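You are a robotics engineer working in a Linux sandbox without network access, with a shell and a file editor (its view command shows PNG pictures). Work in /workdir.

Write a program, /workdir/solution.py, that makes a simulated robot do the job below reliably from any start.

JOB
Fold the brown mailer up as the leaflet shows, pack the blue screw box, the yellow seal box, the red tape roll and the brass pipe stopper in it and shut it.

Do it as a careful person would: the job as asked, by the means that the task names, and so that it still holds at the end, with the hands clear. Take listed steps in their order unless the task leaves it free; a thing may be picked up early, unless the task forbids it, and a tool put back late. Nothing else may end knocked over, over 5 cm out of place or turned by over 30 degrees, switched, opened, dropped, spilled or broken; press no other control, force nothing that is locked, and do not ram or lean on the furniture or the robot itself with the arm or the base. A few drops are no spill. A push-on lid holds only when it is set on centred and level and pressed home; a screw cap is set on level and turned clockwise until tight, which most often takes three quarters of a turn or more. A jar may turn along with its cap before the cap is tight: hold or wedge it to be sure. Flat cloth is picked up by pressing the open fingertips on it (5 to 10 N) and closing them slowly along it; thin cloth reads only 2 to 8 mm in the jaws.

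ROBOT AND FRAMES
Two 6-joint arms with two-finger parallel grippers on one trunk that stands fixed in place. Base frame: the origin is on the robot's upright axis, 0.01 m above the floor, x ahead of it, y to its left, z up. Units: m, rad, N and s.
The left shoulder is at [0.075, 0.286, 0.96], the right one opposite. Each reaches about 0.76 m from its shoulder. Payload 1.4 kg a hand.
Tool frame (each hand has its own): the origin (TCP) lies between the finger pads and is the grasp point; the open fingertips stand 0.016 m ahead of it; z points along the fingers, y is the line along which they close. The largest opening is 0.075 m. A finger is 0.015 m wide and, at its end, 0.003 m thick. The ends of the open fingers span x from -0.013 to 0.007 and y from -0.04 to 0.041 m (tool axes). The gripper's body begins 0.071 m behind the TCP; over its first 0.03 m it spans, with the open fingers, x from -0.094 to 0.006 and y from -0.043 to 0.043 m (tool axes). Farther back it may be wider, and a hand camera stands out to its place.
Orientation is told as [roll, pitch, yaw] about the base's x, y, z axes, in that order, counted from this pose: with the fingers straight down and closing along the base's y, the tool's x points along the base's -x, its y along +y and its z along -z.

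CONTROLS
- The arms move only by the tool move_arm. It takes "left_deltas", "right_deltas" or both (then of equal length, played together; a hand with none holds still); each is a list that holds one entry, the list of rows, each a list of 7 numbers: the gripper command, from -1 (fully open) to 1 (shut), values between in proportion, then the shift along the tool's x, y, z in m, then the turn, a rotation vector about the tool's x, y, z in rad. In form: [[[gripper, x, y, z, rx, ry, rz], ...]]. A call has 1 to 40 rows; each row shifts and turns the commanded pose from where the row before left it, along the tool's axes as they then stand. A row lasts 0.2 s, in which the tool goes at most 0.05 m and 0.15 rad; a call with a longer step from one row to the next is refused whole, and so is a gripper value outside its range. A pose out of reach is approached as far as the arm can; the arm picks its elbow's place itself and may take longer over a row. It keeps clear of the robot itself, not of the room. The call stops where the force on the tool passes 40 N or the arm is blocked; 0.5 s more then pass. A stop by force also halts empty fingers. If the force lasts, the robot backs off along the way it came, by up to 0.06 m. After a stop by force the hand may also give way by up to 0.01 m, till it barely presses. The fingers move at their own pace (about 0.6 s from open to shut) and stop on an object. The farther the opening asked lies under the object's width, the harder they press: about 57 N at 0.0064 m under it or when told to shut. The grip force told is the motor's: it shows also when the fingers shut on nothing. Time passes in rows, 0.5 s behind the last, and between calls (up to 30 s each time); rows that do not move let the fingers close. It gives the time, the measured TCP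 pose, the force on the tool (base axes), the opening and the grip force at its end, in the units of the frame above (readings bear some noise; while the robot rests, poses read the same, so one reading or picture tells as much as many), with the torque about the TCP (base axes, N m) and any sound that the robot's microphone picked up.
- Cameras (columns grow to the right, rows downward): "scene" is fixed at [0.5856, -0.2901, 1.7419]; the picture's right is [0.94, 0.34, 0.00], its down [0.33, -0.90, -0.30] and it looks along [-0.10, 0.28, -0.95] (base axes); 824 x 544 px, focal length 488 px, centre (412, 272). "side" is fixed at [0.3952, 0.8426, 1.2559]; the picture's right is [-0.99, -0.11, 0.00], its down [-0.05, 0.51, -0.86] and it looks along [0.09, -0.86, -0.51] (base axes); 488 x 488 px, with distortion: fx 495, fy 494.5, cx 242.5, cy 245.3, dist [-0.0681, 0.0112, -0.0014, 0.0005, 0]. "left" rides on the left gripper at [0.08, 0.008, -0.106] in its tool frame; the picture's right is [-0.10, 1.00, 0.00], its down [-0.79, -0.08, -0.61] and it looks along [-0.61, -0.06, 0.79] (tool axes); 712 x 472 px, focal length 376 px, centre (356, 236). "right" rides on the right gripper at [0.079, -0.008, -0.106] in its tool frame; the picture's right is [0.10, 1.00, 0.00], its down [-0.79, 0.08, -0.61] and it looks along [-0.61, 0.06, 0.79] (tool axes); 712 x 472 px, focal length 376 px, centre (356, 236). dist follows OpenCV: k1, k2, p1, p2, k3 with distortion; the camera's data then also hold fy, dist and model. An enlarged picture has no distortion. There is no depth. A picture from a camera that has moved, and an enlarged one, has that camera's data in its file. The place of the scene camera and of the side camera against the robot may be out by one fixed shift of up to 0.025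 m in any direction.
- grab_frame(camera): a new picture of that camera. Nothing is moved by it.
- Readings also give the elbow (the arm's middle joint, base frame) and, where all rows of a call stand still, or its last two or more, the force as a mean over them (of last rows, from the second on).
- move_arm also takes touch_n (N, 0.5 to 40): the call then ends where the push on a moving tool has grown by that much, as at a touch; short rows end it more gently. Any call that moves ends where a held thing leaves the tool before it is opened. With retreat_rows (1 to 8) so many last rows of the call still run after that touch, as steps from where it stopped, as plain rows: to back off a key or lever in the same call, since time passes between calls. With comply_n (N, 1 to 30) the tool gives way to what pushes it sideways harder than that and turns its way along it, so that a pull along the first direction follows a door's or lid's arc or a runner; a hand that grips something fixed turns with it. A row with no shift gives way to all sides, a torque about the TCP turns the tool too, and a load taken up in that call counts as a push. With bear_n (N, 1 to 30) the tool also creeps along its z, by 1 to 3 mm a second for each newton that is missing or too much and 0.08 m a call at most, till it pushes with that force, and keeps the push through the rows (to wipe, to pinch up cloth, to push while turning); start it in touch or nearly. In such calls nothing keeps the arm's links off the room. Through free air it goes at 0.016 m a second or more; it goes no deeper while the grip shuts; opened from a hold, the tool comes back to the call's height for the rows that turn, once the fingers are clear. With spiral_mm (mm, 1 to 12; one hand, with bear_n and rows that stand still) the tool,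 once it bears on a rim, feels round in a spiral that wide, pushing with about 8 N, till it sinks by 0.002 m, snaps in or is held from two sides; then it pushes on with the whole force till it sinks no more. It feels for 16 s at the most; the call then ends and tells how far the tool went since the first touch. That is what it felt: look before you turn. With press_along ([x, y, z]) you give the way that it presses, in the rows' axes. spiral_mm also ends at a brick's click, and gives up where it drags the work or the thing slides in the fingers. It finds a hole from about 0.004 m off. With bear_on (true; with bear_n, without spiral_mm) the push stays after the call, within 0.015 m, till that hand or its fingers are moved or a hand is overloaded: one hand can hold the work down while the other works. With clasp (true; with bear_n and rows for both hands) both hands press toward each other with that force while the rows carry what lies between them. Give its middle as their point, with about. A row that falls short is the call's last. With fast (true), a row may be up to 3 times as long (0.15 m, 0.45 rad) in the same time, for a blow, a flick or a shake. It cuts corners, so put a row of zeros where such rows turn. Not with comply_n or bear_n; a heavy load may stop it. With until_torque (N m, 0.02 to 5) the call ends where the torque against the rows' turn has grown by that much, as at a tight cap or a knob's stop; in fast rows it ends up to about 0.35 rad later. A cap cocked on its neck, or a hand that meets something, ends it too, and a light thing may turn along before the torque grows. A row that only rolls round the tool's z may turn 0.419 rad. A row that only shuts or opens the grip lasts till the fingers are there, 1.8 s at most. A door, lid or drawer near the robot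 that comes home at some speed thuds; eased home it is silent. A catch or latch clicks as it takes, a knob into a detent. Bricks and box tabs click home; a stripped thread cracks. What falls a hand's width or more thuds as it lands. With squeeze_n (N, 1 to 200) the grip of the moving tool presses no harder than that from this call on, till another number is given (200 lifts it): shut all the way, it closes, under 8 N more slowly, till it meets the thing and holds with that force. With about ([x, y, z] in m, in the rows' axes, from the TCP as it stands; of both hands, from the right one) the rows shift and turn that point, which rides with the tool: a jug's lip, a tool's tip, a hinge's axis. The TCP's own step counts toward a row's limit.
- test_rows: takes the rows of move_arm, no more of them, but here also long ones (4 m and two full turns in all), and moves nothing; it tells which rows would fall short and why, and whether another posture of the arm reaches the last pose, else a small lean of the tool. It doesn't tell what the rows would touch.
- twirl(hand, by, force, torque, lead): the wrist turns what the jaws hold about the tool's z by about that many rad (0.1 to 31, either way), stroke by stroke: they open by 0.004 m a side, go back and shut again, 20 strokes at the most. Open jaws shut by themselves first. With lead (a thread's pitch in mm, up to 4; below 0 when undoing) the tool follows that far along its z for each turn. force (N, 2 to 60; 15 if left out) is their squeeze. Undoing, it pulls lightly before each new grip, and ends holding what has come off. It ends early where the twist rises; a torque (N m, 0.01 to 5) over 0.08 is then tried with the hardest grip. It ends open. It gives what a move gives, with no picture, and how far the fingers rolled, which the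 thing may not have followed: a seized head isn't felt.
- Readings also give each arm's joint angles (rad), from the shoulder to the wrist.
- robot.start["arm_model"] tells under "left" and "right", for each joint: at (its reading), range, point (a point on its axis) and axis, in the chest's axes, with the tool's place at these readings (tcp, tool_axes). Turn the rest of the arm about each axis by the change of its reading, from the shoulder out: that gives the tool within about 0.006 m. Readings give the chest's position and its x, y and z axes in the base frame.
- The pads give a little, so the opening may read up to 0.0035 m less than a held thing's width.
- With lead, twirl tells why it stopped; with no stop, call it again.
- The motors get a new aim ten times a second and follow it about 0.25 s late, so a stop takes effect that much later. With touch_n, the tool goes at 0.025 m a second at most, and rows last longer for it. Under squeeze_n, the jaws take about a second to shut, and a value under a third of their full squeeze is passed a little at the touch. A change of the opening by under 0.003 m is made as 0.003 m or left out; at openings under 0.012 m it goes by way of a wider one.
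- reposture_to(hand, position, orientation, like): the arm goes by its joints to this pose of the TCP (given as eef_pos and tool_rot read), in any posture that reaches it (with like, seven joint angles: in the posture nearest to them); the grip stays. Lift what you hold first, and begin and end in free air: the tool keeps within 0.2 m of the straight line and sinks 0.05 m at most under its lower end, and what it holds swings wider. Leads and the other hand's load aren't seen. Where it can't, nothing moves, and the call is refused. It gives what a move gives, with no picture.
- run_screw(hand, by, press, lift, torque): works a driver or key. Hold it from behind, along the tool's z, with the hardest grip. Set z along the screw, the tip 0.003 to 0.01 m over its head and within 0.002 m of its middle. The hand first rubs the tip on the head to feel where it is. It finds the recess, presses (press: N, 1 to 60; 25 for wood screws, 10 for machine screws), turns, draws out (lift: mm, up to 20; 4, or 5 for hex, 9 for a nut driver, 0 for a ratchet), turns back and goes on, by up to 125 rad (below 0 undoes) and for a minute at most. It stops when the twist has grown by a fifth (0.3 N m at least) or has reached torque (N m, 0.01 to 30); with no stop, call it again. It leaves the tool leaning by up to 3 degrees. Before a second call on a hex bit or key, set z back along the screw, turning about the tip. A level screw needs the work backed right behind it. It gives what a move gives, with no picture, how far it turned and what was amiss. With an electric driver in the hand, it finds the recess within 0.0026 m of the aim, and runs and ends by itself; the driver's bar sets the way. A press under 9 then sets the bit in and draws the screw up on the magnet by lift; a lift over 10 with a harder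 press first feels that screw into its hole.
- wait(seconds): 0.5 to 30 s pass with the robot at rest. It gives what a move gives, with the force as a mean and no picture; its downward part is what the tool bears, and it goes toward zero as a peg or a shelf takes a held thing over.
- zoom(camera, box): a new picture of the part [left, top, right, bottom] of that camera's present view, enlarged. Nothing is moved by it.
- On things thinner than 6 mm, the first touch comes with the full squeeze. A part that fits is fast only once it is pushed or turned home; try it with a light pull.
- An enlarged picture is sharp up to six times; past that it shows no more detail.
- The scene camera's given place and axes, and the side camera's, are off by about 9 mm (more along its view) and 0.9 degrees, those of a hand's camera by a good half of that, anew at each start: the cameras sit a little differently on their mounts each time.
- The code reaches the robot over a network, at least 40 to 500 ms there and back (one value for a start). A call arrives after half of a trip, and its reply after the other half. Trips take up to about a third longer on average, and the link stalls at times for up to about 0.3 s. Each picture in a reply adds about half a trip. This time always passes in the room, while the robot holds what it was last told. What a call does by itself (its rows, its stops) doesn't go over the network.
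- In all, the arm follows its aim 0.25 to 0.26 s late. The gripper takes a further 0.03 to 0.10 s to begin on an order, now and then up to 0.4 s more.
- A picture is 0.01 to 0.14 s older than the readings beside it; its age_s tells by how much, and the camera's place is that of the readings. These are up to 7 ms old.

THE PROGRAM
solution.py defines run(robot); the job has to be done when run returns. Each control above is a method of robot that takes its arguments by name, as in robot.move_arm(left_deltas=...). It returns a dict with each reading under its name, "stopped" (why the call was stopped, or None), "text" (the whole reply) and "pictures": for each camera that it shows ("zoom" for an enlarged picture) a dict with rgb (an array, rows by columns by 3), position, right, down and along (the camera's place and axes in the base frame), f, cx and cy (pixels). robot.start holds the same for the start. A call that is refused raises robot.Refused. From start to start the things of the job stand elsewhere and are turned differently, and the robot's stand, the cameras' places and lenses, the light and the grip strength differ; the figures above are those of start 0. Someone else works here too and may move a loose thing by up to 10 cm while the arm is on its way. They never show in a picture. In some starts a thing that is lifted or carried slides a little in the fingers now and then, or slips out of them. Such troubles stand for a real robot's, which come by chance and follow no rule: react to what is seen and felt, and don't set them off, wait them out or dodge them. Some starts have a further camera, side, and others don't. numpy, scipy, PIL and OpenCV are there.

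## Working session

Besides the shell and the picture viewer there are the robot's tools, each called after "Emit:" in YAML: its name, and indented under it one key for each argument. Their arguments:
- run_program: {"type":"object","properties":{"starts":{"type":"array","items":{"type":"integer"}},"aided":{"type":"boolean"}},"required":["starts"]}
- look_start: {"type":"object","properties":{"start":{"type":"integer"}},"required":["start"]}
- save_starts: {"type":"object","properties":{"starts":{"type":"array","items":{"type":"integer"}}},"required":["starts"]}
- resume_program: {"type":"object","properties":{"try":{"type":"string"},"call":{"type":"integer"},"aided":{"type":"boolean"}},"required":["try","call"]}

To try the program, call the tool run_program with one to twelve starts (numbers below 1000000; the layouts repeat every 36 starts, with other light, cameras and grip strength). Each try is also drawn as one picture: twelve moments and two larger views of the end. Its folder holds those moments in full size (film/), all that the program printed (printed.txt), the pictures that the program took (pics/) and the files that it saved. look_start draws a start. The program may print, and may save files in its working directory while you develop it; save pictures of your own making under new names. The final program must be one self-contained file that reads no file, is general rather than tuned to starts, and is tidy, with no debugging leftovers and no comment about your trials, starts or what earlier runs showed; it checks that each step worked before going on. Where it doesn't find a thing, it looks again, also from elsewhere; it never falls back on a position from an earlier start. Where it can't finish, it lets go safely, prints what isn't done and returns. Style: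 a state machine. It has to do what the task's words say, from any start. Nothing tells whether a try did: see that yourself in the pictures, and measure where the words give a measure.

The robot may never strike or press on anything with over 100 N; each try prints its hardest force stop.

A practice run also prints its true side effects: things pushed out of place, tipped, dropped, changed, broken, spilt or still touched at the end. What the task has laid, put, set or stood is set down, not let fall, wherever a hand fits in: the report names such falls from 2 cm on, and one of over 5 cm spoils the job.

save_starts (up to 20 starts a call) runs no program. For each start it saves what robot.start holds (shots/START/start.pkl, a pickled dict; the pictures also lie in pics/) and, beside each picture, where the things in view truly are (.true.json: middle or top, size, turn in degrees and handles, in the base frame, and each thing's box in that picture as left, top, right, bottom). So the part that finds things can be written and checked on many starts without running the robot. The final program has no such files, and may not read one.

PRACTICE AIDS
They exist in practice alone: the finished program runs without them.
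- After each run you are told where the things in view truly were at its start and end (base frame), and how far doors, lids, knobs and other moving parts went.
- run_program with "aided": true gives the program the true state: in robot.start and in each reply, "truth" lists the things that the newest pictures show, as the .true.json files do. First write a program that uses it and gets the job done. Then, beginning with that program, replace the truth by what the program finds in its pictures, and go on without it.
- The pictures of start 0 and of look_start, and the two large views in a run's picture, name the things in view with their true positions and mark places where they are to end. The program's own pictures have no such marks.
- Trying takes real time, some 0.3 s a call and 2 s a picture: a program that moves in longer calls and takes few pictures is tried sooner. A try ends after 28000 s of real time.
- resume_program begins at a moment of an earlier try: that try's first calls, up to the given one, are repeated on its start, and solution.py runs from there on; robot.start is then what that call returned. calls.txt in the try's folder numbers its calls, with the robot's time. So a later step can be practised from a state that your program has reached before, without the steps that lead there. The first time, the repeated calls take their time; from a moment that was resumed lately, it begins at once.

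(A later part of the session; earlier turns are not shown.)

Emit:
run_program:
  starts: [57,25,26,27,29,31,32,34,35]
  aided: true

```text
start 57: the program ran to its end; ended at 1626 s after 533 calls; force stops 0; side effects: none; picture: runs/107_start57/film.png
truly, at the start (base frame, m): brown mailer middle [0.389, 0.072, 0.759], turned -29.0 degrees; blue screw box middle [0.659, -0.21, 0.77], turned -169.0 degrees; brown mailer inside top [0.39, 0.076, 0.761], turned -29.0 degrees; yellow seal box middle [0.727, -0.259, 0.77], turned -169.0 degrees; red tape roll middle [0.714, -0.138, 0.77], turned -173.0 degrees; brass pipe stopper middle [0.64, -0.139, 0.772], turned -173.0 degrees; brown mailer left front ear middle [0.245, 0.053, 0.759], turned to -0.0 degrees (shut 90.0, open 0.0); brown mailer left outer wall middle [0.279, 0.134, 0.759], turned to -0.0 degrees (shut 90.0, open 0.0); brown mailer left wall top middle [0.248, 0.152, 0.759], turned to 0.0 degrees (shut 90.0, open 0.0); brown mailer front wall middle [0.345, -0.005, 0.759], turned to 0.0 degrees (shut 90.0, open 0.0); brown mailer left inner wall middle [0.217, 0.169, 0.759], turned to 0.0 degrees (shut 90.0, open 0.0); brown mailer left back ear middle [0.331, 0.205, 0.759], turned to 0.0 degrees (shut 90.0, open 0.0); brown mailer right front ear middle [0.446, -0.06, 0.759], turned to -0.0 degrees (shut 90.0, open 0.0); brown mailer back wall middle [0.432, 0.15, 0.759], turned to -0.0 degrees (shut 90.0, open 0.0); brown mailer left lid wing middle [0.383, 0.278, 0.759], turned to 0.0 degrees (shut 90.0, open 0.0); brown mailer right outer wall middle [0.498, 0.01, 0.759], turned to -0.0 degrees (shut 90.0, open 0.0)
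truly, at the end (base frame, m): brown mailer middle [0.374, 0.034, 0.759], turned -99.0 degrees; blue screw box middle [0.403, 0.075, 0.769], turned 172.0 degrees; brown mailer inside top [0.378, 0.034, 0.761], turned -99.0 degrees; yellow seal box middle [0.395, -0.009, 0.769], turned 172.0 degrees; red tape roll middle [0.36, 0.041, 0.769], turned 153.0 degrees; brass pipe stopper middle [0.344, -0.007, 0.771], turned 172.0 degrees; brown mailer left front ear middle [0.356, 0.128, 0.791], turned to 89.5 degrees (shut 90.0, open 0.0); brown mailer left wall top middle [0.387, 0.123, 0.824], turned to 90.4 degrees (shut 90.0, open 0.0); brown mailer left outer wall middle [0.388, 0.127, 0.792], turned to 89.6 degrees (shut 90.0, open 0.0); brown mailer left inner wall middle [0.387, 0.12, 0.792], turned to 88.9 degrees (shut 90.0, open 0.0); brown mailer left lid wing middle [0.386, 0.11, 0.799], turned to 103.2 degrees (shut 90.0, open 0.0); brown mailer left back ear middle [0.418, 0.119, 0.79], turned to 89.5 degrees (shut 90.0, open 0.0); brown mailer front wall middle [0.318, 0.043, 0.792], turned to 89.3 degrees (shut 90.0, open 0.0); brown mailer tuck flap middle [0.321, 0.042, 0.791], turned to 88.2 degrees (shut 90.0, open 0.0); brown mailer right wall top middle [0.361, -0.055, 0.824], turned to 89.4 degrees (shut 90.0, open 0.0); brown mailer lid middle [0.374, 0.034, 0.822], turned to 91.4 degrees (shut 90.0, open 0.0)
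truly, parts that move: brown mailer left front ear turns from 90 (shut) to 0 (open) degrees: -0 at the start, -26.1 to 160.5 on the way, 89.5 at the end; brown mailer left outer wall turns from 90 (shut) to 0 (open) degrees: -0 at the start, -1.7 to 90.4 on the way, 89.6 at the end; brown mailer left wall top turns from 90 (shut) to 0 (open) degrees: 0 at the start, -2.8 to 91.8 on the way, 90.4 at the end; brown mailer front wall turns from 90 (shut) to 0 (open) degrees: 0 at the start, 0 to 147.4 on the way, 89.3 at the end; brown mailer left inner wall turns from 90 (shut) to 0 (open) degrees: 0 at the start, 0 to 136.1 on the way, 88.9 at the end; brown mailer left back ear turns from 90 (shut) to 0 (open) degrees: 0 at the start, 0 to 166.9 on the way, 89.5 at the end; brown mailer right front ear turns from 90 (shut) to 0 (open) degrees: -0 at the start, -26.1 to 158.8 on the way, 89.5 at the end; brown mailer back wall turns from 90 (shut) to 0 (open) degrees: -0 at the start, -0.2 to 91.1 on the way, 91.1 at the end
The mailer is folded, packed and shut.

start 25: the program ran to its end; ended at 1604 s after 532 calls; force stops 0; side effects: none; picture: runs/107_start25/film.png
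truly, at the start (base frame, m): brown mailer middle [0.296, 0.097, 0.742], turned -51.0 degrees; blue screw box middle [0.569, -0.167, 0.752], turned 151.0 degrees; brown mailer inside top [0.299, 0.1, 0.743], turned -51.0 degrees; yellow seal box middle [0.59, -0.249, 0.752], turned 151.0 degrees; red tape roll middle [0.658, -0.148, 0.752], turned 147.0 degrees; brass pipe stopper middle [0.6, -0.1, 0.754], turned 147.0 degrees; brown mailer back wall middle [0.366, 0.153, 0.742], turned to -0.0 degrees (shut 90.0, open 0.0); brown mailer front wall middle [0.227, 0.042, 0.742], turned to 0.0 degrees (shut 90.0, open 0.0); brown mailer right outer wall middle [0.375, -0.001, 0.742], turned to -0.0 degrees (shut 90.0, open 0.0); brown mailer right back ear middle [0.436, 0.062, 0.742], turned to 0.0 degrees (shut 90.0, open 0.0); brown mailer left outer wall middle [0.218, 0.196, 0.742], turned to -0.0 degrees (shut 90.0, open 0.0); brown mailer left back ear middle [0.293, 0.242, 0.742], turned to 0.0 degrees (shut 90.0, open 0.0); brown mailer right wall top middle [0.397, -0.029, 0.742], turned to 0.0 degrees (shut 90.0, open 0.0); brown mailer right front ear middle [0.299, -0.047, 0.742], turned to -0.0 degrees (shut 90.0, open 0.0); brown mailer lid middle [0.434, 0.207, 0.742], turned to -0.0 degrees (shut 90.0, open 0.0); brown mailer left front ear middle [0.156, 0.133, 0.742], turned to -0.0 degrees (shut 90.0, open 0.0)
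truly, at the end (base frame, m): brown mailer middle [0.361, 0.04, 0.742], turned -98.0 degrees; blue screw box middle [0.389, 0.081, 0.751], turned 171.0 degrees; brown mailer inside top [0.365, 0.039, 0.743], turned -98.0 degrees; yellow seal box middle [0.382, -0.001, 0.751], turned 172.0 degrees; red tape roll middle [0.345, 0.048, 0.751], turned 114.0 degrees; brass pipe stopper middle [0.331, 0.0, 0.753], turned 112.0 degrees; brown mailer left front ear middle [0.342, 0.133, 0.773], turned to 89.5 degrees (shut 90.0, open 0.0); brown mailer left wall top middle [0.373, 0.129, 0.807], turned to 92.0 degrees (shut 90.0, open 0.0); brown mailer left outer wall middle [0.374, 0.132, 0.774], turned to 89.6 degrees (shut 90.0, open 0.0); brown mailer left inner wall middle [0.373, 0.125, 0.774], turned to 87.4 degrees (shut 90.0, open 0.0); brown mailer left lid wing middle [0.373, 0.115, 0.781], turned to 103.2 degrees (shut 90.0, open 0.0); brown mailer left back ear middle [0.404, 0.125, 0.772], turned to 89.5 degrees (shut 90.0, open 0.0); brown mailer front wall middle [0.305, 0.048, 0.774], turned to 89.2 degrees (shut 90.0, open 0.0); brown mailer tuck flap middle [0.308, 0.047, 0.773], turned to 88.3 degrees (shut 90.0, open 0.0); brown mailer right wall top middle [0.349, -0.05, 0.807], turned to 90.6 degrees (shut 90.0, open 0.0); brown mailer lid middle [0.361, 0.04, 0.804], turned to 91.3 degrees (shut 90.0, open 0.0)
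truly, parts that move: brown mailer back wall turns from 90 (shut) to 0 (open) degrees: -0 at the start, -0.2 to 91.2 on the way, 91.1 at the end; brown mailer front wall turns from 90 (shut) to 0 (open) degrees: 0 at the start, 0 to 147.1 on the way, 89.2 at the end; brown mailer right outer wall turns from 90 (shut) to 0 (open) degrees: -0 at the start, -0.1 to 90.4 on the way, 89.6 at the end; brown mailer right back ear turns from 90 (shut) to 0 (open) degrees: 0 at the start, 0 to 168.2 on the way, 89.5 at the end; brown mailer left outer wall turns from 90 (shut) to 0 (open) degrees: -0 at the start, -0.3 to 90.5 on the way, 89.6 at the end; brown mailer left back ear turns from 90 (shut) to 0 (open) degrees: 0 at the start, 0 to 165.8 on the way, 89.5 at the end; brown mailer right wall top turns from 90 (shut) to 0 (open) degrees: 0 at the start, -2.7 to 92 on the way, 90.6 at the end; brown mailer right front ear turns from 90 (shut) to 0 (open) degrees: -0 at the start, -25 to 160 on the way, 89.5 at the end
The mailer is folded, packed and shut.

start 26: the program ran to its end; ended at 1892 s after 571 calls; force stops 0; side effects: none; picture: runs/107_start26/film.png
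truly, at the start (base frame, m): brown mailer middle [0.312, 0.154, 0.742], turned -12.0 degrees; blue screw box middle [0.633, -0.058, 0.752], turned 122.0 degrees; brown mailer inside top [0.313, 0.158, 0.743], turned -12.0 degrees; yellow seal box middle [0.611, -0.139, 0.752], turned 122.0 degrees; red tape roll middle [0.72, -0.084, 0.752], turned 118.0 degrees; brass pipe stopper middle [0.693, -0.015, 0.754], turned 118.0 degrees; brown mailer back wall middle [0.331, 0.242, 0.742], turned to -0.0 degrees (shut 90.0, open 0.0); brown mailer right back ear middle [0.443, 0.217, 0.742], turned to 0.0 degrees (shut 90.0, open 0.0); brown mailer lid middle [0.349, 0.327, 0.742], turned to -0.0 degrees (shut 90.0, open 0.0); brown mailer right lid wing middle [0.452, 0.305, 0.742], turned to 0.0 degrees (shut 90.0, open 0.0); brown mailer right outer wall middle [0.436, 0.128, 0.742], turned to -0.0 degrees (shut 90.0, open 0.0); brown mailer right wall top middle [0.471, 0.121, 0.742], turned to 0.0 degrees (shut 90.0, open 0.0); brown mailer left back ear middle [0.218, 0.264, 0.742], turned to 0.0 degrees (shut 90.0, open 0.0); brown mailer front wall middle [0.294, 0.068, 0.742], turned to 0.0 degrees (shut 90.0, open 0.0); brown mailer left lid wing middle [0.245, 0.349, 0.742], turned to 0.0 degrees (shut 90.0, open 0.0); brown mailer right inner wall middle [0.505, 0.114, 0.742], turned to 0.0 degrees (shut 90.0, open 0.0)
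truly, at the end (base frame, m): brown mailer middle [0.364, 0.045, 0.742], turned -96.0 degrees; blue screw box middle [0.394, 0.084, 0.751], turned -6.0 degrees; brown mailer inside top [0.368, 0.045, 0.743], turned -96.0 degrees; yellow seal box middle [0.378, 0.003, 0.751], turned 174.0 degrees; red tape roll middle [0.34, 0.052, 0.751], turned 137.0 degrees; brass pipe stopper middle [0.334, 0.003, 0.753], turned 114.0 degrees; brown mailer left front ear middle [0.342, 0.138, 0.773], turned to 89.5 degrees (shut 90.0, open 0.0); brown mailer left wall top middle [0.374, 0.135, 0.807], turned to 91.2 degrees (shut 90.0, open 0.0); brown mailer left outer wall middle [0.374, 0.138, 0.775], turned to 89.6 degrees (shut 90.0, open 0.0); brown mailer left inner wall middle [0.373, 0.131, 0.775], turned to 88.2 degrees (shut 90.0, open 0.0); brown mailer left lid wing middle [0.373, 0.121, 0.781], turned to 103.2 degrees (shut 90.0, open 0.0); brown mailer left back ear middle [0.404, 0.131, 0.773], turned to 89.5 degrees (shut 90.0, open 0.0); brown mailer front wall middle [0.307, 0.052, 0.774], turned to 89.3 degrees (shut 90.0, open 0.0); brown mailer right wall top middle [0.354, -0.044, 0.807], turned to 88.7 degrees (shut 90.0, open 0.0); brown mailer tuck flap middle [0.31, 0.051, 0.773], turned to 88.3 degrees (shut 90.0, open 0.0); brown mailer right front ear middle [0.322, -0.041, 0.773], turned to 89.5 degrees (shut 90.0, open 0.0)
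truly, parts that move: brown mailer back wall turns from 90 (shut) to 0 (open) degrees: -0 at the start, -0.1 to 91.1 on the way, 91.1 at the end; brown mailer right back ear turns from 90 (shut) to 0 (open) degrees: 0 at the start, 0 to 171.6 on the way, 89.5 at the end; brown mailer lid turns from 90 (shut) to 0 (open) degrees: -0 at the start, -1.4 to 91.4 on the way, 91.3 at the end; brown mailer right lid wing turns from 90 (shut) to 0 (open) degrees: 0 at the start, 0 to 172 on the way, 102.4 at the end; brown mailer right outer wall turns from 90 (shut) to 0 (open) degrees: -0 at the start, -0.1 to 90.4 on the way, 89.6 at the end; brown mailer right wall top turns from 90 (shut) to 0 (open) degrees: 0 at the start, -3.2 to 91.7 on the way, 88.7 at the end; brown mailer left back ear turns from 90 (shut) to 0 (open) degrees: 0 at the start, 0 to 161 on the way, 89.5 at the end; brown mailer front wall turns from 90 (shut) to 0 (open) degrees: 0 at the start, 0 to 146.9 on the way, 89.3 at the end
Setback in lock_left_wall: the left hand does not hold what it should
The mailer is folded, packed and shut.

start 27: the program ran to its end; ended at 1611 s after 521 calls; force stops 0; side effects: none; picture: runs/107_start27/film.png
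truly, at the start (base frame, m): brown mailer middle [0.438, -0.1, 0.752], turned -70.0 degrees; blue screw box middle [0.472, -0.546, 0.762], turned -106.0 degrees; brown mailer inside top [0.442, -0.098, 0.753], turned -70.0 degrees; yellow seal box middle [0.546, -0.508, 0.762], turned -106.0 degrees; red tape roll middle [0.433, -0.464, 0.762], turned -110.0 degrees; brass pipe stopper middle [0.4, -0.531, 0.764], turned -110.0 degrees; brown mailer left front ear middle [0.316, -0.022, 0.752], turned to -0.0 degrees (shut 90.0, open 0.0); brown mailer left outer wall middle [0.394, 0.018, 0.752], turned to -0.0 degrees (shut 90.0, open 0.0); brown mailer left wall top middle [0.382, 0.052, 0.752], turned to 0.0 degrees (shut 90.0, open 0.0); brown mailer left inner wall middle [0.37, 0.085, 0.752], turned to 0.0 degrees (shut 90.0, open 0.0); brown mailer front wall middle [0.355, -0.131, 0.752], turned to 0.0 degrees (shut 90.0, open 0.0); brown mailer left back ear middle [0.48, 0.038, 0.752], turned to 0.0 degrees (shut 90.0, open 0.0); brown mailer back wall middle [0.522, -0.069, 0.752], turned to -0.0 degrees (shut 90.0, open 0.0); brown mailer right front ear middle [0.396, -0.238, 0.752], turned to -0.0 degrees (shut 90.0, open 0.0); brown mailer right outer wall middle [0.482, -0.218, 0.752], turned to -0.0 degrees (shut 90.0, open 0.0); brown mailer left lid wing middle [0.567, 0.061, 0.752], turned to 0.0 degrees (shut 90.0, open 0.0)
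truly, at the end (base frame, m): brown mailer middle [0.366, 0.041, 0.752], turned -99.0 degrees; blue screw box middle [0.394, 0.083, 0.761], turned -8.0 degrees; brown mailer inside top [0.37, 0.04, 0.753], turned -99.0 degrees; yellow seal box middle [0.392, 0.008, 0.761], turned -99.0 degrees; red tape roll middle [0.343, 0.012, 0.761], turned -41.0 degrees; brass pipe stopper middle [0.344, 0.095, 0.763], turned -68.0 degrees; brown mailer left front ear middle [0.348, 0.134, 0.783], turned to 89.5 degrees (shut 90.0, open 0.0); brown mailer left wall top middle [0.379, 0.13, 0.817], turned to 90.9 degrees (shut 90.0, open 0.0); brown mailer left outer wall middle [0.38, 0.133, 0.785], turned to 89.6 degrees (shut 90.0, open 0.0); brown mailer left inner wall middle [0.379, 0.126, 0.785], turned to 88.4 degrees (shut 90.0, open 0.0); brown mailer left lid wing middle [0.378, 0.116, 0.791], turned to 103.2 degrees (shut 90.0, open 0.0); green order tray middle [0.487, -0.516, 0.761], turned -111.0 degrees; brown mailer left back ear middle [0.41, 0.125, 0.782], turned to 89.5 degrees (shut 90.0, open 0.0); brown mailer front wall middle [0.309, 0.049, 0.784], turned to 89.3 degrees (shut 90.0, open 0.0); brown mailer tuck flap middle [0.312, 0.049, 0.783], turned to 88.3 degrees (shut 90.0, open 0.0); brown mailer lid middle [0.366, 0.04, 0.814], turned to 91.3 degrees (shut 90.0, open 0.0)
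truly, parts that move: brown mailer left front ear turns from 90 (shut) to 0 (open) degrees: -0 at the start, -23.6 to 159.7 on the way, 89.5 at the end; brown mailer left outer wall turns from 90 (shut) to 0 (open) degrees: -0 at the start, -0.1 to 90.4 on the way, 89.6 at the end; brown mailer left wall top turns from 90 (shut) to 0 (open) degrees: 0 at the start, -3.7 to 92.1 on the way, 90.9 at the end; brown mailer left inner wall turns from 90 (shut) to 0 (open) degrees: 0 at the start, 0 to 138.3 on the way, 88.4 at the end; brown mailer front wall turns from 90 (shut) to 0 (open) degrees: 0 at the start, 0 to 146.6 on the way, 89.3 at the end; brown mailer left back ear turns from 90 (shut) to 0 (open) degrees: 0 at the start, 0 to 163.5 on the way, 89.5 at the end; brown mailer back wall turns from 90 (shut) to 0 (open) degrees: -0 at the start, -0.3 to 91.1 on the way, 91.1 at the end; brown mailer right front ear turns from 90 (shut) to 0 (open) degrees: -0 at the start, -23.6 to 160.3 on the way, 89.5 at the end
The mailer is folded, packed and shut.

start 29: the program ran to its end; ended at 1692 s after 527 calls; force stops 0; side effects: none; picture: runs/107_start29/film.png
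truly, at the start (base frame, m): brown mailer middle [0.365, 0.048, 0.75], turned -21.0 degrees; blue screw box middle [0.683, -0.183, 0.761], turned 4.0 degrees; brown mailer inside top [0.367, 0.052, 0.752], turned -21.0 degrees; yellow seal box middle [0.621, -0.127, 0.761], turned 4.0 degrees; red tape roll middle [0.619, -0.249, 0.761], turned 0.0 degrees; brass pipe stopper middle [0.693, -0.256, 0.763], turned 0.0 degrees; brown mailer left front ear middle [0.226, 0.008, 0.75], turned to -0.0 degrees (shut 90.0, open 0.0); brown mailer left outer wall middle [0.248, 0.094, 0.75], turned to -0.0 degrees (shut 90.0, open 0.0); brown mailer left wall top middle [0.215, 0.107, 0.75], turned to 0.0 degrees (shut 90.0, open 0.0); brown mailer front wall middle [0.333, -0.035, 0.75], turned to 0.0 degrees (shut 90.0, open 0.0); brown mailer left inner wall middle [0.182, 0.119, 0.75], turned to 0.0 degrees (shut 90.0, open 0.0); brown mailer left back ear middle [0.29, 0.171, 0.75], turned to 0.0 degrees (shut 90.0, open 0.0); brown mailer back wall middle [0.398, 0.131, 0.75], turned to -0.0 degrees (shut 90.0, open 0.0); brown mailer right front ear middle [0.441, -0.075, 0.75], turned to -0.0 degrees (shut 90.0, open 0.0); brown mailer right outer wall middle [0.483, 0.002, 0.75], turned to -0.0 degrees (shut 90.0, open 0.0); brown mailer left lid wing middle [0.331, 0.251, 0.75], turned to 0.0 degrees (shut 90.0, open 0.0)
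truly, at the end (base frame, m): brown mailer middle [0.356, 0.043, 0.75], turned -99.0 degrees; blue screw box middle [0.386, 0.085, 0.76], turned -9.0 degrees; brown mailer inside top [0.36, 0.042, 0.752], turned -99.0 degrees; yellow seal box middle [0.377, 0.002, 0.76], turned -8.0 degrees; red tape roll middle [0.338, 0.051, 0.76], turned -48.0 degrees; brass pipe stopper middle [0.332, 0.001, 0.762], turned -10.0 degrees; brown mailer left front ear middle [0.338, 0.137, 0.782], turned to 89.5 degrees (shut 90.0, open 0.0); brown mailer left wall top middle [0.37, 0.132, 0.815], turned to 90.6 degrees (shut 90.0, open 0.0); brown mailer left outer wall middle [0.37, 0.135, 0.783], turned to 89.6 degrees (shut 90.0, open 0.0); brown mailer left inner wall middle [0.369, 0.128, 0.783], turned to 88.7 degrees (shut 90.0, open 0.0); brown mailer left lid wing middle [0.369, 0.118, 0.79], turned to 103.2 degrees (shut 90.0, open 0.0); brown mailer left back ear middle [0.4, 0.127, 0.781], turned to 89.5 degrees (shut 90.0, open 0.0); brown mailer front wall middle [0.3, 0.052, 0.783], turned to 89.2 degrees (shut 90.0, open 0.0); brown mailer tuck flap middle [0.303, 0.051, 0.782], turned to 88.4 degrees (shut 90.0, open 0.0); brown mailer lid middle [0.356, 0.043, 0.813], turned to 91.2 degrees (shut 90.0, open 0.0); brown mailer right wall top middle [0.342, -0.046, 0.815], turned to 89.9 degrees (shut 90.0, open 0.0)
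truly, parts that move: brown mailer left front ear turns from 90 (shut) to 0 (open) degrees: -0 at the start, -25.2 to 159.7 on the way, 89.5 at the end; brown mailer left outer wall turns from 90 (shut) to 0 (open) degrees: -0 at the start, -0.1 to 90.4 on the way, 89.6 at the end; brown mailer left wall top turns from 90 (shut) to 0 (open) degrees: 0 at the start, -3.6 to 92.2 on the way, 90.6 at the end; brown mailer front wall turns from 90 (shut) to 0 (open) degrees: 0 at the start, 0 to 147.3 on the way, 89.2 at the end; brown mailer left inner wall turns from 90 (shut) to 0 (open) degrees: 0 at the start, 0 to 138.4 on the way, 88.7 at the end; brown mailer left back ear turns from 90 (shut) to 0 (open) degrees: 0 at the start, 0 to 166.6 on the way, 89.5 at the end; brown mailer back wall turns from 90 (shut) to 0 (open) degrees: -0 at the start, -0.1 to 91.2 on the way, 91.2 at the end; brown mailer right front ear turns from 90 (shut) to 0 (open) degrees: -0 at the start, -25.2 to 159.5 on the way, 89.5 at the end
The mailer is folded, packed and shut.

start 31: the program ran to its end; ended at 1593 s after 552 calls; force stops 1, the hardest at 40 N; side effects: none; picture: runs/107_start31/film.png
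truly, at the start (base frame, m): brown mailer middle [0.38, 0.208, 0.761], turned -88.0 degrees; blue screw box middle [0.632, -0.174, 0.771], turned 30.0 degrees; brown mailer inside top [0.384, 0.208, 0.762], turned -88.0 degrees; yellow seal box middle [0.551, -0.15, 0.771], turned 30.0 degrees; red tape roll middle [0.603, -0.26, 0.771], turned 26.0 degrees; brass pipe stopper middle [0.673, -0.235, 0.773], turned 26.0 degrees; brown mailer right front ear middle [0.296, 0.09, 0.761], turned to -0.0 degrees (shut 90.0, open 0.0); brown mailer front wall middle [0.292, 0.205, 0.761], turned to 0.0 degrees (shut 90.0, open 0.0); brown mailer right outer wall middle [0.384, 0.082, 0.761], turned to -0.0 degrees (shut 90.0, open 0.0); brown mailer right wall top middle [0.385, 0.046, 0.761], turned to 0.0 degrees (shut 90.0, open 0.0); brown mailer right inner wall middle [0.387, 0.011, 0.761], turned to 0.0 degrees (shut 90.0, open 0.0); brown mailer left front ear middle [0.289, 0.32, 0.761], turned to -0.0 degrees (shut 90.0, open 0.0); brown mailer right back ear middle [0.472, 0.096, 0.761], turned to 0.0 degrees (shut 90.0, open 0.0); brown mailer back wall middle [0.469, 0.211, 0.761], turned to -0.0 degrees (shut 90.0, open 0.0); brown mailer left outer wall middle [0.376, 0.334, 0.761], turned to -0.0 degrees (shut 90.0, open 0.0); brown mailer left wall top middle [0.375, 0.37, 0.761], turned to 0.0 degrees (shut 90.0, open 0.0)
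truly, at the end (base frame, m): brown mailer middle [0.369, 0.039, 0.761], turned -100.0 degrees; blue screw box middle [0.403, 0.078, 0.77], turned -9.0 degrees; brown mailer inside top [0.373, 0.038, 0.762], turned -100.0 degrees; yellow seal box middle [0.391, -0.005, 0.77], turned -10.0 degrees; red tape roll middle [0.358, 0.045, 0.77], turned 32.0 degrees; brass pipe stopper middle [0.349, -0.004, 0.772], turned -9.0 degrees; brown mailer left front ear middle [0.353, 0.133, 0.792], turned to 89.5 degrees (shut 90.0, open 0.0); brown mailer left wall top middle [0.385, 0.128, 0.826], turned to 91.5 degrees (shut 90.0, open 0.0); brown mailer left outer wall middle [0.385, 0.131, 0.794], turned to 89.6 degrees (shut 90.0, open 0.0); brown mailer left inner wall middle [0.384, 0.124, 0.794], turned to 87.8 degrees (shut 90.0, open 0.0); brown mailer left lid wing middle [0.383, 0.114, 0.8], turned to 103.2 degrees (shut 90.0, open 0.0); brown mailer left back ear middle [0.415, 0.122, 0.791], turned to 89.5 degrees (shut 90.0, open 0.0); brown mailer front wall middle [0.313, 0.048, 0.793], turned to 89.2 degrees (shut 90.0, open 0.0); brown mailer tuck flap middle [0.316, 0.048, 0.792], turned to 88.3 degrees (shut 90.0, open 0.0); brown mailer right wall top middle [0.354, -0.05, 0.826], turned to 92.5 degrees (shut 90.0, open 0.0); brown mailer right front ear middle [0.323, -0.045, 0.792], turned to 89.5 degrees (shut 90.0, open 0.0)
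truly, parts that move: brown mailer right front ear turns from 90 (shut) to 0 (open) degrees: -0 at the start, -26.4 to 159.9 on the way, 89.5 at the end; brown mailer front wall turns from 90 (shut) to 0 (open) degrees: 0 at the start, 0 to 147.5 on the way, 89.2 at the end; brown mailer right outer wall turns from 90 (shut) to 0 (open) degrees: -0 at the start, -0.1 to 90.5 on the way, 89.6 at the end; brown mailer right wall top turns from 90 (shut) to 0 (open) degrees: 0 at the start, -2.9 to 93.9 on the way, 92.5 at the end; brown mailer right inner wall turns from 90 (shut) to 0 (open) degrees: 0 at the start, 0 to 129.4 on the way, 86.8 at the end; brown mailer left front ear turns from 90 (shut) to 0 (open) degrees: -0 at the start, -26.4 to 160.1 on the way, 89.5 at the end; brown mailer right back ear turns from 90 (shut) to 0 (open) degrees: 0 at the start, 0 to 165.9 on the way, 89.5 at the end; brown mailer back wall turns from 90 (shut) to 0 (open) degrees: -0 at the start, -0.2 to 91.2 on the way, 91.1 at the end
Setback in lift_edges: stopped in row 12 (left hand): the force on the tool passed its limit at 40 N (the readings are from after the stop); the commanded pose is now the measured one
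The mailer is folded, packed and shut.

start 32: the program ran to its end; ended at 1904 s after 649 calls; force stops 1, the hardest at 40 N; side effects: none; picture: runs/107_start32/film.png
truly, at the start (base frame, m): brown mailer middle [0.244, 0.22, 0.753], turned -23.0 degrees; blue screw box middle [0.62, -0.013, 0.764], turned -82.0 degrees; brown mailer inside top [0.246, 0.224, 0.755], turned -23.0 degrees; yellow seal box middle [0.672, 0.053, 0.764], turned -82.0 degrees; red tape roll middle [0.55, 0.046, 0.764], turned -86.0 degrees; brass pipe stopper middle [0.548, -0.028, 0.766], turned -86.0 degrees; brown mailer right back ear middle [0.384, 0.256, 0.753], turned to 0.0 degrees (shut 90.0, open 0.0); brown mailer back wall middle [0.279, 0.302, 0.753], turned to -0.0 degrees (shut 90.0, open 0.0); brown mailer right lid wing middle [0.411, 0.342, 0.753], turned to 0.0 degrees (shut 90.0, open 0.0); brown mailer right outer wall middle [0.361, 0.171, 0.753], turned to -0.0 degrees (shut 90.0, open 0.0); brown mailer lid middle [0.313, 0.383, 0.753], turned to -0.0 degrees (shut 90.0, open 0.0); brown mailer right wall top middle [0.394, 0.158, 0.753], turned to 0.0 degrees (shut 90.0, open 0.0); brown mailer right inner wall middle [0.426, 0.144, 0.753], turned to 0.0 degrees (shut 90.0, open 0.0); brown mailer right front ear middle [0.316, 0.095, 0.753], turned to -0.0 degrees (shut 90.0, open 0.0); brown mailer tuck flap middle [0.345, 0.46, 0.753], turned to -0.0 degrees (shut 90.0, open 0.0); brown mailer left back ear middle [0.172, 0.346, 0.753], turned to 0.0 degrees (shut 90.0, open 0.0)
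truly, at the end (base frame, m): brown mailer middle [0.359, 0.075, 0.753], turned -97.0 degrees; blue screw box middle [0.387, 0.117, 0.763], turned -6.0 degrees; brown mailer inside top [0.363, 0.075, 0.755], turned -97.0 degrees; yellow seal box middle [0.379, 0.033, 0.763], turned -5.0 degrees; red tape roll middle [0.342, 0.08, 0.763], turned 19.0 degrees; brass pipe stopper middle [0.328, 0.034, 0.765], turned -67.0 degrees; brown mailer left front ear middle [0.338, 0.169, 0.785], turned to 89.5 degrees (shut 90.0, open 0.0); brown mailer left wall top middle [0.37, 0.165, 0.818], turned to 92.4 degrees (shut 90.0, open 0.0); brown mailer left outer wall middle [0.37, 0.168, 0.786], turned to 89.6 degrees (shut 90.0, open 0.0); brown mailer left inner wall middle [0.369, 0.161, 0.786], turned to 87.0 degrees (shut 90.0, open 0.0); brown mailer left lid wing middle [0.369, 0.151, 0.793], turned to 103.2 degrees (shut 90.0, open 0.0); brown mailer left back ear middle [0.4, 0.161, 0.784], turned to 89.5 degrees (shut 90.0, open 0.0); brown mailer front wall middle [0.302, 0.082, 0.786], turned to 89.4 degrees (shut 90.0, open 0.0); brown mailer tuck flap middle [0.305, 0.082, 0.785], turned to 88.1 degrees (shut 90.0, open 0.0); brown mailer lid middle [0.359, 0.075, 0.816], turned to 91.5 degrees (shut 90.0, open 0.0)
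truly, parts that move: brown mailer right back ear turns from 90 (shut) to 0 (open) degrees: 0 at the start, 0 to 172 on the way, 89.5 at the end; brown mailer back wall turns from 90 (shut) to 0 (open) degrees: -0 at the start, -0.1 to 90.9 on the way, 90.9 at the end; brown mailer right lid wing turns from 90 (shut) to 0 (open) degrees: 0 at the start, 0 to 172 on the way, 102 at the end; brown mailer right outer wall turns from 90 (shut) to 0 (open) degrees: -0 at the start, -0.1 to 90.4 on the way, 89.6 at the end; brown mailer lid turns from 90 (shut) to 0 (open) degrees: -0 at the start, -1.4 to 91.5 on the way, 91.5 at the end; brown mailer right wall top turns from 90 (shut) to 0 (open) degrees: 0 at the start, -3.5 to 91.2 on the way, 89.3 at the end; brown mailer right inner wall turns from 90 (shut) to 0 (open) degrees: 0 at the start, 0 to 137.6 on the way, 90.1 at the end; brown mailer right front ear turns from 90 (shut) to 0 (open) degrees: -0 at the start, -25.6 to 159.8 on the way, 89.5 at the end
Setback in stand_flaps: the left hand does not hold what it should
Setback in stand_flaps: the left hand does not hold what it should
Setback in stand_flaps: stopped in row 12 (left hand): the force on the tool passed its limit at 40 N (the readings are from after the stop); the commanded pose is now the measured one
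The mailer is folded, packed and shut.

start 34: the program ran to its end; ended at 1708 s after 573 calls; force stops 0; side effects: none; picture: runs/107_start34/film.png
truly, at the start (base frame, m): brown mailer middle [0.306, 0.069, 0.761], turned -27.0 degrees; blue screw box middle [0.601, -0.21, 0.771], turned -106.0 degrees; brown mailer inside top [0.308, 0.072, 0.762], turned -27.0 degrees; yellow seal box middle [0.676, -0.172, 0.771], turned -106.0 degrees; red tape roll middle [0.562, -0.128, 0.771], turned -110.0 degrees; brass pipe stopper middle [0.529, -0.194, 0.773], turned -110.0 degrees; brown mailer front wall middle [0.265, -0.01, 0.761], turned to 0.0 degrees (shut 90.0, open 0.0); brown mailer left front ear middle [0.164, 0.044, 0.761], turned to -0.0 degrees (shut 90.0, open 0.0); brown mailer left outer wall middle [0.194, 0.127, 0.761], turned to -0.0 degrees (shut 90.0, open 0.0); brown mailer back wall middle [0.347, 0.148, 0.761], turned to -0.0 degrees (shut 90.0, open 0.0); brown mailer left wall top middle [0.162, 0.143, 0.761], turned to 0.0 degrees (shut 90.0, open 0.0); brown mailer right front ear middle [0.368, -0.062, 0.761], turned to -0.0 degrees (shut 90.0, open 0.0); brown mailer right outer wall middle [0.418, 0.01, 0.761], turned to -0.0 degrees (shut 90.0, open 0.0); brown mailer left back ear middle [0.244, 0.199, 0.761], turned to 0.0 degrees (shut 90.0, open 0.0); brown mailer left inner wall middle [0.131, 0.159, 0.761], turned to 0.0 degrees (shut 90.0, open 0.0); brown mailer right back ear middle [0.449, 0.093, 0.761], turned to 0.0 degrees (shut 90.0, open 0.0)
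truly, at the end (base frame, m): brown mailer middle [0.368, 0.051, 0.761], turned -97.0 degrees; blue screw box middle [0.398, 0.092, 0.77], turned 174.0 degrees; brown mailer inside top [0.372, 0.051, 0.762], turned -97.0 degrees; yellow seal box middle [0.391, 0.008, 0.77], turned 172.0 degrees; red tape roll middle [0.357, 0.055, 0.77], turned 161.0 degrees; brass pipe stopper middle [0.338, 0.006, 0.772], turned -69.0 degrees; brown mailer left front ear middle [0.346, 0.144, 0.792], turned to 89.5 degrees (shut 90.0, open 0.0); brown mailer left wall top middle [0.378, 0.141, 0.826], turned to 90.4 degrees (shut 90.0, open 0.0); brown mailer left outer wall middle [0.378, 0.144, 0.794], turned to 89.6 degrees (shut 90.0, open 0.0); brown mailer left inner wall middle [0.378, 0.137, 0.794], turned to 89.0 degrees (shut 90.0, open 0.0); brown mailer left lid wing middle [0.377, 0.127, 0.8], turned to 103.2 degrees (shut 90.0, open 0.0); brown mailer left back ear middle [0.409, 0.137, 0.791], turned to 89.5 degrees (shut 90.0, open 0.0); brown mailer front wall middle [0.311, 0.058, 0.793], turned to 89.2 degrees (shut 90.0, open 0.0); brown mailer tuck flap middle [0.314, 0.057, 0.792], turned to 88.4 degrees (shut 90.0, open 0.0); brown mailer lid middle [0.368, 0.051, 0.823], turned to 91.2 degrees (shut 90.0, open 0.0); brown mailer right wall top middle [0.357, -0.038, 0.826], turned to 89.2 degrees (shut 90.0, open 0.0)
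truly, parts that move: brown mailer front wall turns from 90 (shut) to 0 (open) degrees: 0 at the start, 0 to 147.8 on the way, 89.2 at the end; brown mailer left front ear turns from 90 (shut) to 0 (open) degrees: -0 at the start, -27.4 to 159.4 on the way, 89.5 at the end; brown mailer left outer wall turns from 90 (shut) to 0 (open) degrees: -0 at the start, -0.1 to 90.4 on the way, 89.6 at the end; brown mailer back wall turns from 90 (shut) to 0 (open) degrees: -0 at the start, -0.2 to 91.2 on the way, 91.2 at the end; brown mailer left wall top turns from 90 (shut) to 0 (open) degrees: 0 at the start, -3.2 to 91.8 on the way, 90.4 at the end; brown mailer right front ear turns from 90 (shut) to 0 (open) degrees: -0 at the start, -27.4 to 159.2 on the way, 89.5 at the end; brown mailer right outer wall turns from 90 (shut) to 0 (open) degrees: -0 at the start, -0.1 to 90.4 on the way, 89.6 at the end; brown mailer left back ear turns from 90 (shut) to 0 (open) degrees: 0 at the start, 0 to 159.7 on the way, 89.5 at the end
Setback in stand_flaps: the front wall does not stay up
The mailer is folded, packed and shut.

start 35: the program ran to its end; ended at 1190 s after 362 calls; force stops 0; side effects: none; picture: runs/107_start35/film.png
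truly, at the start (base frame, m): brown mailer middle [0.268, 0.253, 0.748], turned -62.0 degrees; blue screw box middle [0.664, 0.053, 0.758], turned 69.0 degrees; brown mailer inside top [0.271, 0.255, 0.749], turned -62.0 degrees; yellow seal box middle [0.586, 0.021, 0.758], turned 69.0 degrees; red tape roll middle [0.696, -0.033, 0.758], turned 65.0 degrees; brass pipe stopper middle [0.734, 0.031, 0.76], turned 65.0 degrees; brown mailer right outer wall middle [0.327, 0.142, 0.748], turned to -0.0 degrees (shut 90.0, open 0.0); brown mailer right front ear middle [0.245, 0.11, 0.748], turned to -0.0 degrees (shut 90.0, open 0.0); brown mailer right wall top middle [0.344, 0.11, 0.748], turned to 0.0 degrees (shut 90.0, open 0.0); brown mailer front wall middle [0.189, 0.211, 0.748], turned to 0.0 degrees (shut 90.0, open 0.0); brown mailer right back ear middle [0.399, 0.193, 0.748], turned to 0.0 degrees (shut 90.0, open 0.0); brown mailer right inner wall middle [0.361, 0.079, 0.748], turned to 0.0 degrees (shut 90.0, open 0.0); brown mailer back wall middle [0.346, 0.295, 0.748], turned to -0.0 degrees (shut 90.0, open 0.0); brown mailer right lid wing middle [0.473, 0.243, 0.748], turned to 0.0 degrees (shut 90.0, open 0.0); brown mailer left outer wall middle [0.208, 0.364, 0.748], turned to -0.0 degrees (shut 90.0, open 0.0); brown mailer left front ear middle [0.136, 0.313, 0.748], turned to -0.0 degrees (shut 90.0, open 0.0)
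truly, at the end (base frame, m): brown mailer middle [0.41, 0.088, 0.766], turned -81.0 degrees; blue screw box middle [0.693, 0.037, 0.758], turned 63.0 degrees; brown mailer inside top [0.415, 0.089, 0.767], turned -81.0 degrees; yellow seal box middle [0.613, 0.014, 0.758], turned 62.0 degrees; red tape roll middle [0.715, -0.052, 0.758], turned 58.0 degrees; brass pipe stopper middle [0.76, 0.007, 0.76], turned 59.0 degrees; brown mailer left inner wall middle [0.385, 0.281, 0.779], turned to 22.3 degrees (shut 90.0, open 0.0); brown mailer left wall top middle [0.386, 0.248, 0.767], turned to 0.3 degrees (shut 90.0, open 0.0); brown mailer left front ear middle [0.375, 0.172, 0.809], turned to 93.6 degrees (shut 90.0, open 0.0); brown mailer left outer wall middle [0.391, 0.213, 0.767], turned to 0.4 degrees (shut 90.0, open 0.0); brown mailer front wall middle [0.365, 0.081, 0.816], turned to 85.1 degrees (shut 90.0, open 0.0); brown mailer left back ear middle [0.472, 0.19, 0.781], turned to 87.2 degrees (shut 90.0, open 0.0)
truly, parts that move: brown mailer right outer wall turns from 90 (shut) to 0 (open) degrees: -0 at the start, -0.1 to 0.7 on the way, -0 at the end; brown mailer right front ear turns from 90 (shut) to 0 (open) degrees: -0 at the start, -20.6 to 158.8 on the way, 94.1 at the end; brown mailer right wall top turns from 90 (shut) to 0 (open) degrees: 0 at the start, -0.1 to 0.6 on the way, 0.2 at the end; brown mailer front wall turns from 90 (shut) to 0 (open) degrees: 0 at the start, 0 to 145.5 on the way, 85.1 at the end; brown mailer right back ear turns from 90 (shut) to 0 (open) degrees: 0 at the start, 0 to 168.7 on the way, 87.9 at the end; brown mailer right inner wall turns from 90 (shut) to 0 (open) degrees: 0 at the start, 0 to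 45.6 on the way, 22.8 at the end; brown mailer back wall turns from 90 (shut) to 0 (open) degrees: -0 at the start, -0.1 to 81.4 on the way, 35.3 at the end; brown mailer right lid wing turns from 90 (shut) to 0 (open) degrees: 0 at the start, 0 to 0.8 on the way, 0.8 at the end
Setback in lock_right_wall: the back wall does not come upright
Setback in lock_right_wall: the mailer is not to be seen
Setback in lock_right_wall: the mailer is not to be seen
Setback in lock_right_wall: the mailer is not to be seen
Not done: lock right wall and all that follows it.
```

```bash
cd /workdir && ls && grep '==' runs/107_start35/log.txt
```

```text
__pycache__
ang.py
bodyfit.py
build.py
cal33.pkl
calfit.py
crop.py
dbg.py
dev.py
devx.py
dry.py
ed.py
edges.pkl
feas.py
flex.pkl
flexfit.py
fr
full.py
fz.py
gfit.py
gfit2.py
guard.pkl
guard0.pkl
hook.py
kin.py
lay.py
lg
lib.py
m1.py
m2.py
m3.py
m4.py
m5.py
m6.py
m7.py
m8.py
maps.py
maps2.py
model.py
mont.py
old_lid.txt
ops.py
p36
pic.py
pics
plan36.py
pnp.py
pnp5.pkl
prim.py
rect.py
room.py
rooms.pkl
rp.py
rs
runs
search.py
shots
sl
solution.py
src
src_v11
src_v12
src_v13
src_v7
st.py
start0
stt.py
t_edge.py
t_lid.py
t_room.py
t_things.py
t_vis.py
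tab.py
tab2.py
tips.py
top.py
top2.py
tr.py
v.py
== 0 find_blank
== 23 centre_blank
== 53 calibrate_arms
== 102 lift_edges
== 204 stand_flaps
== 275 crease_back_wall
== 286 turn_front_ears
== 325 lock_right_wall
== 338 lock_right_wall
== 346 lock_right_wall
== 354 lock_right_wall
```

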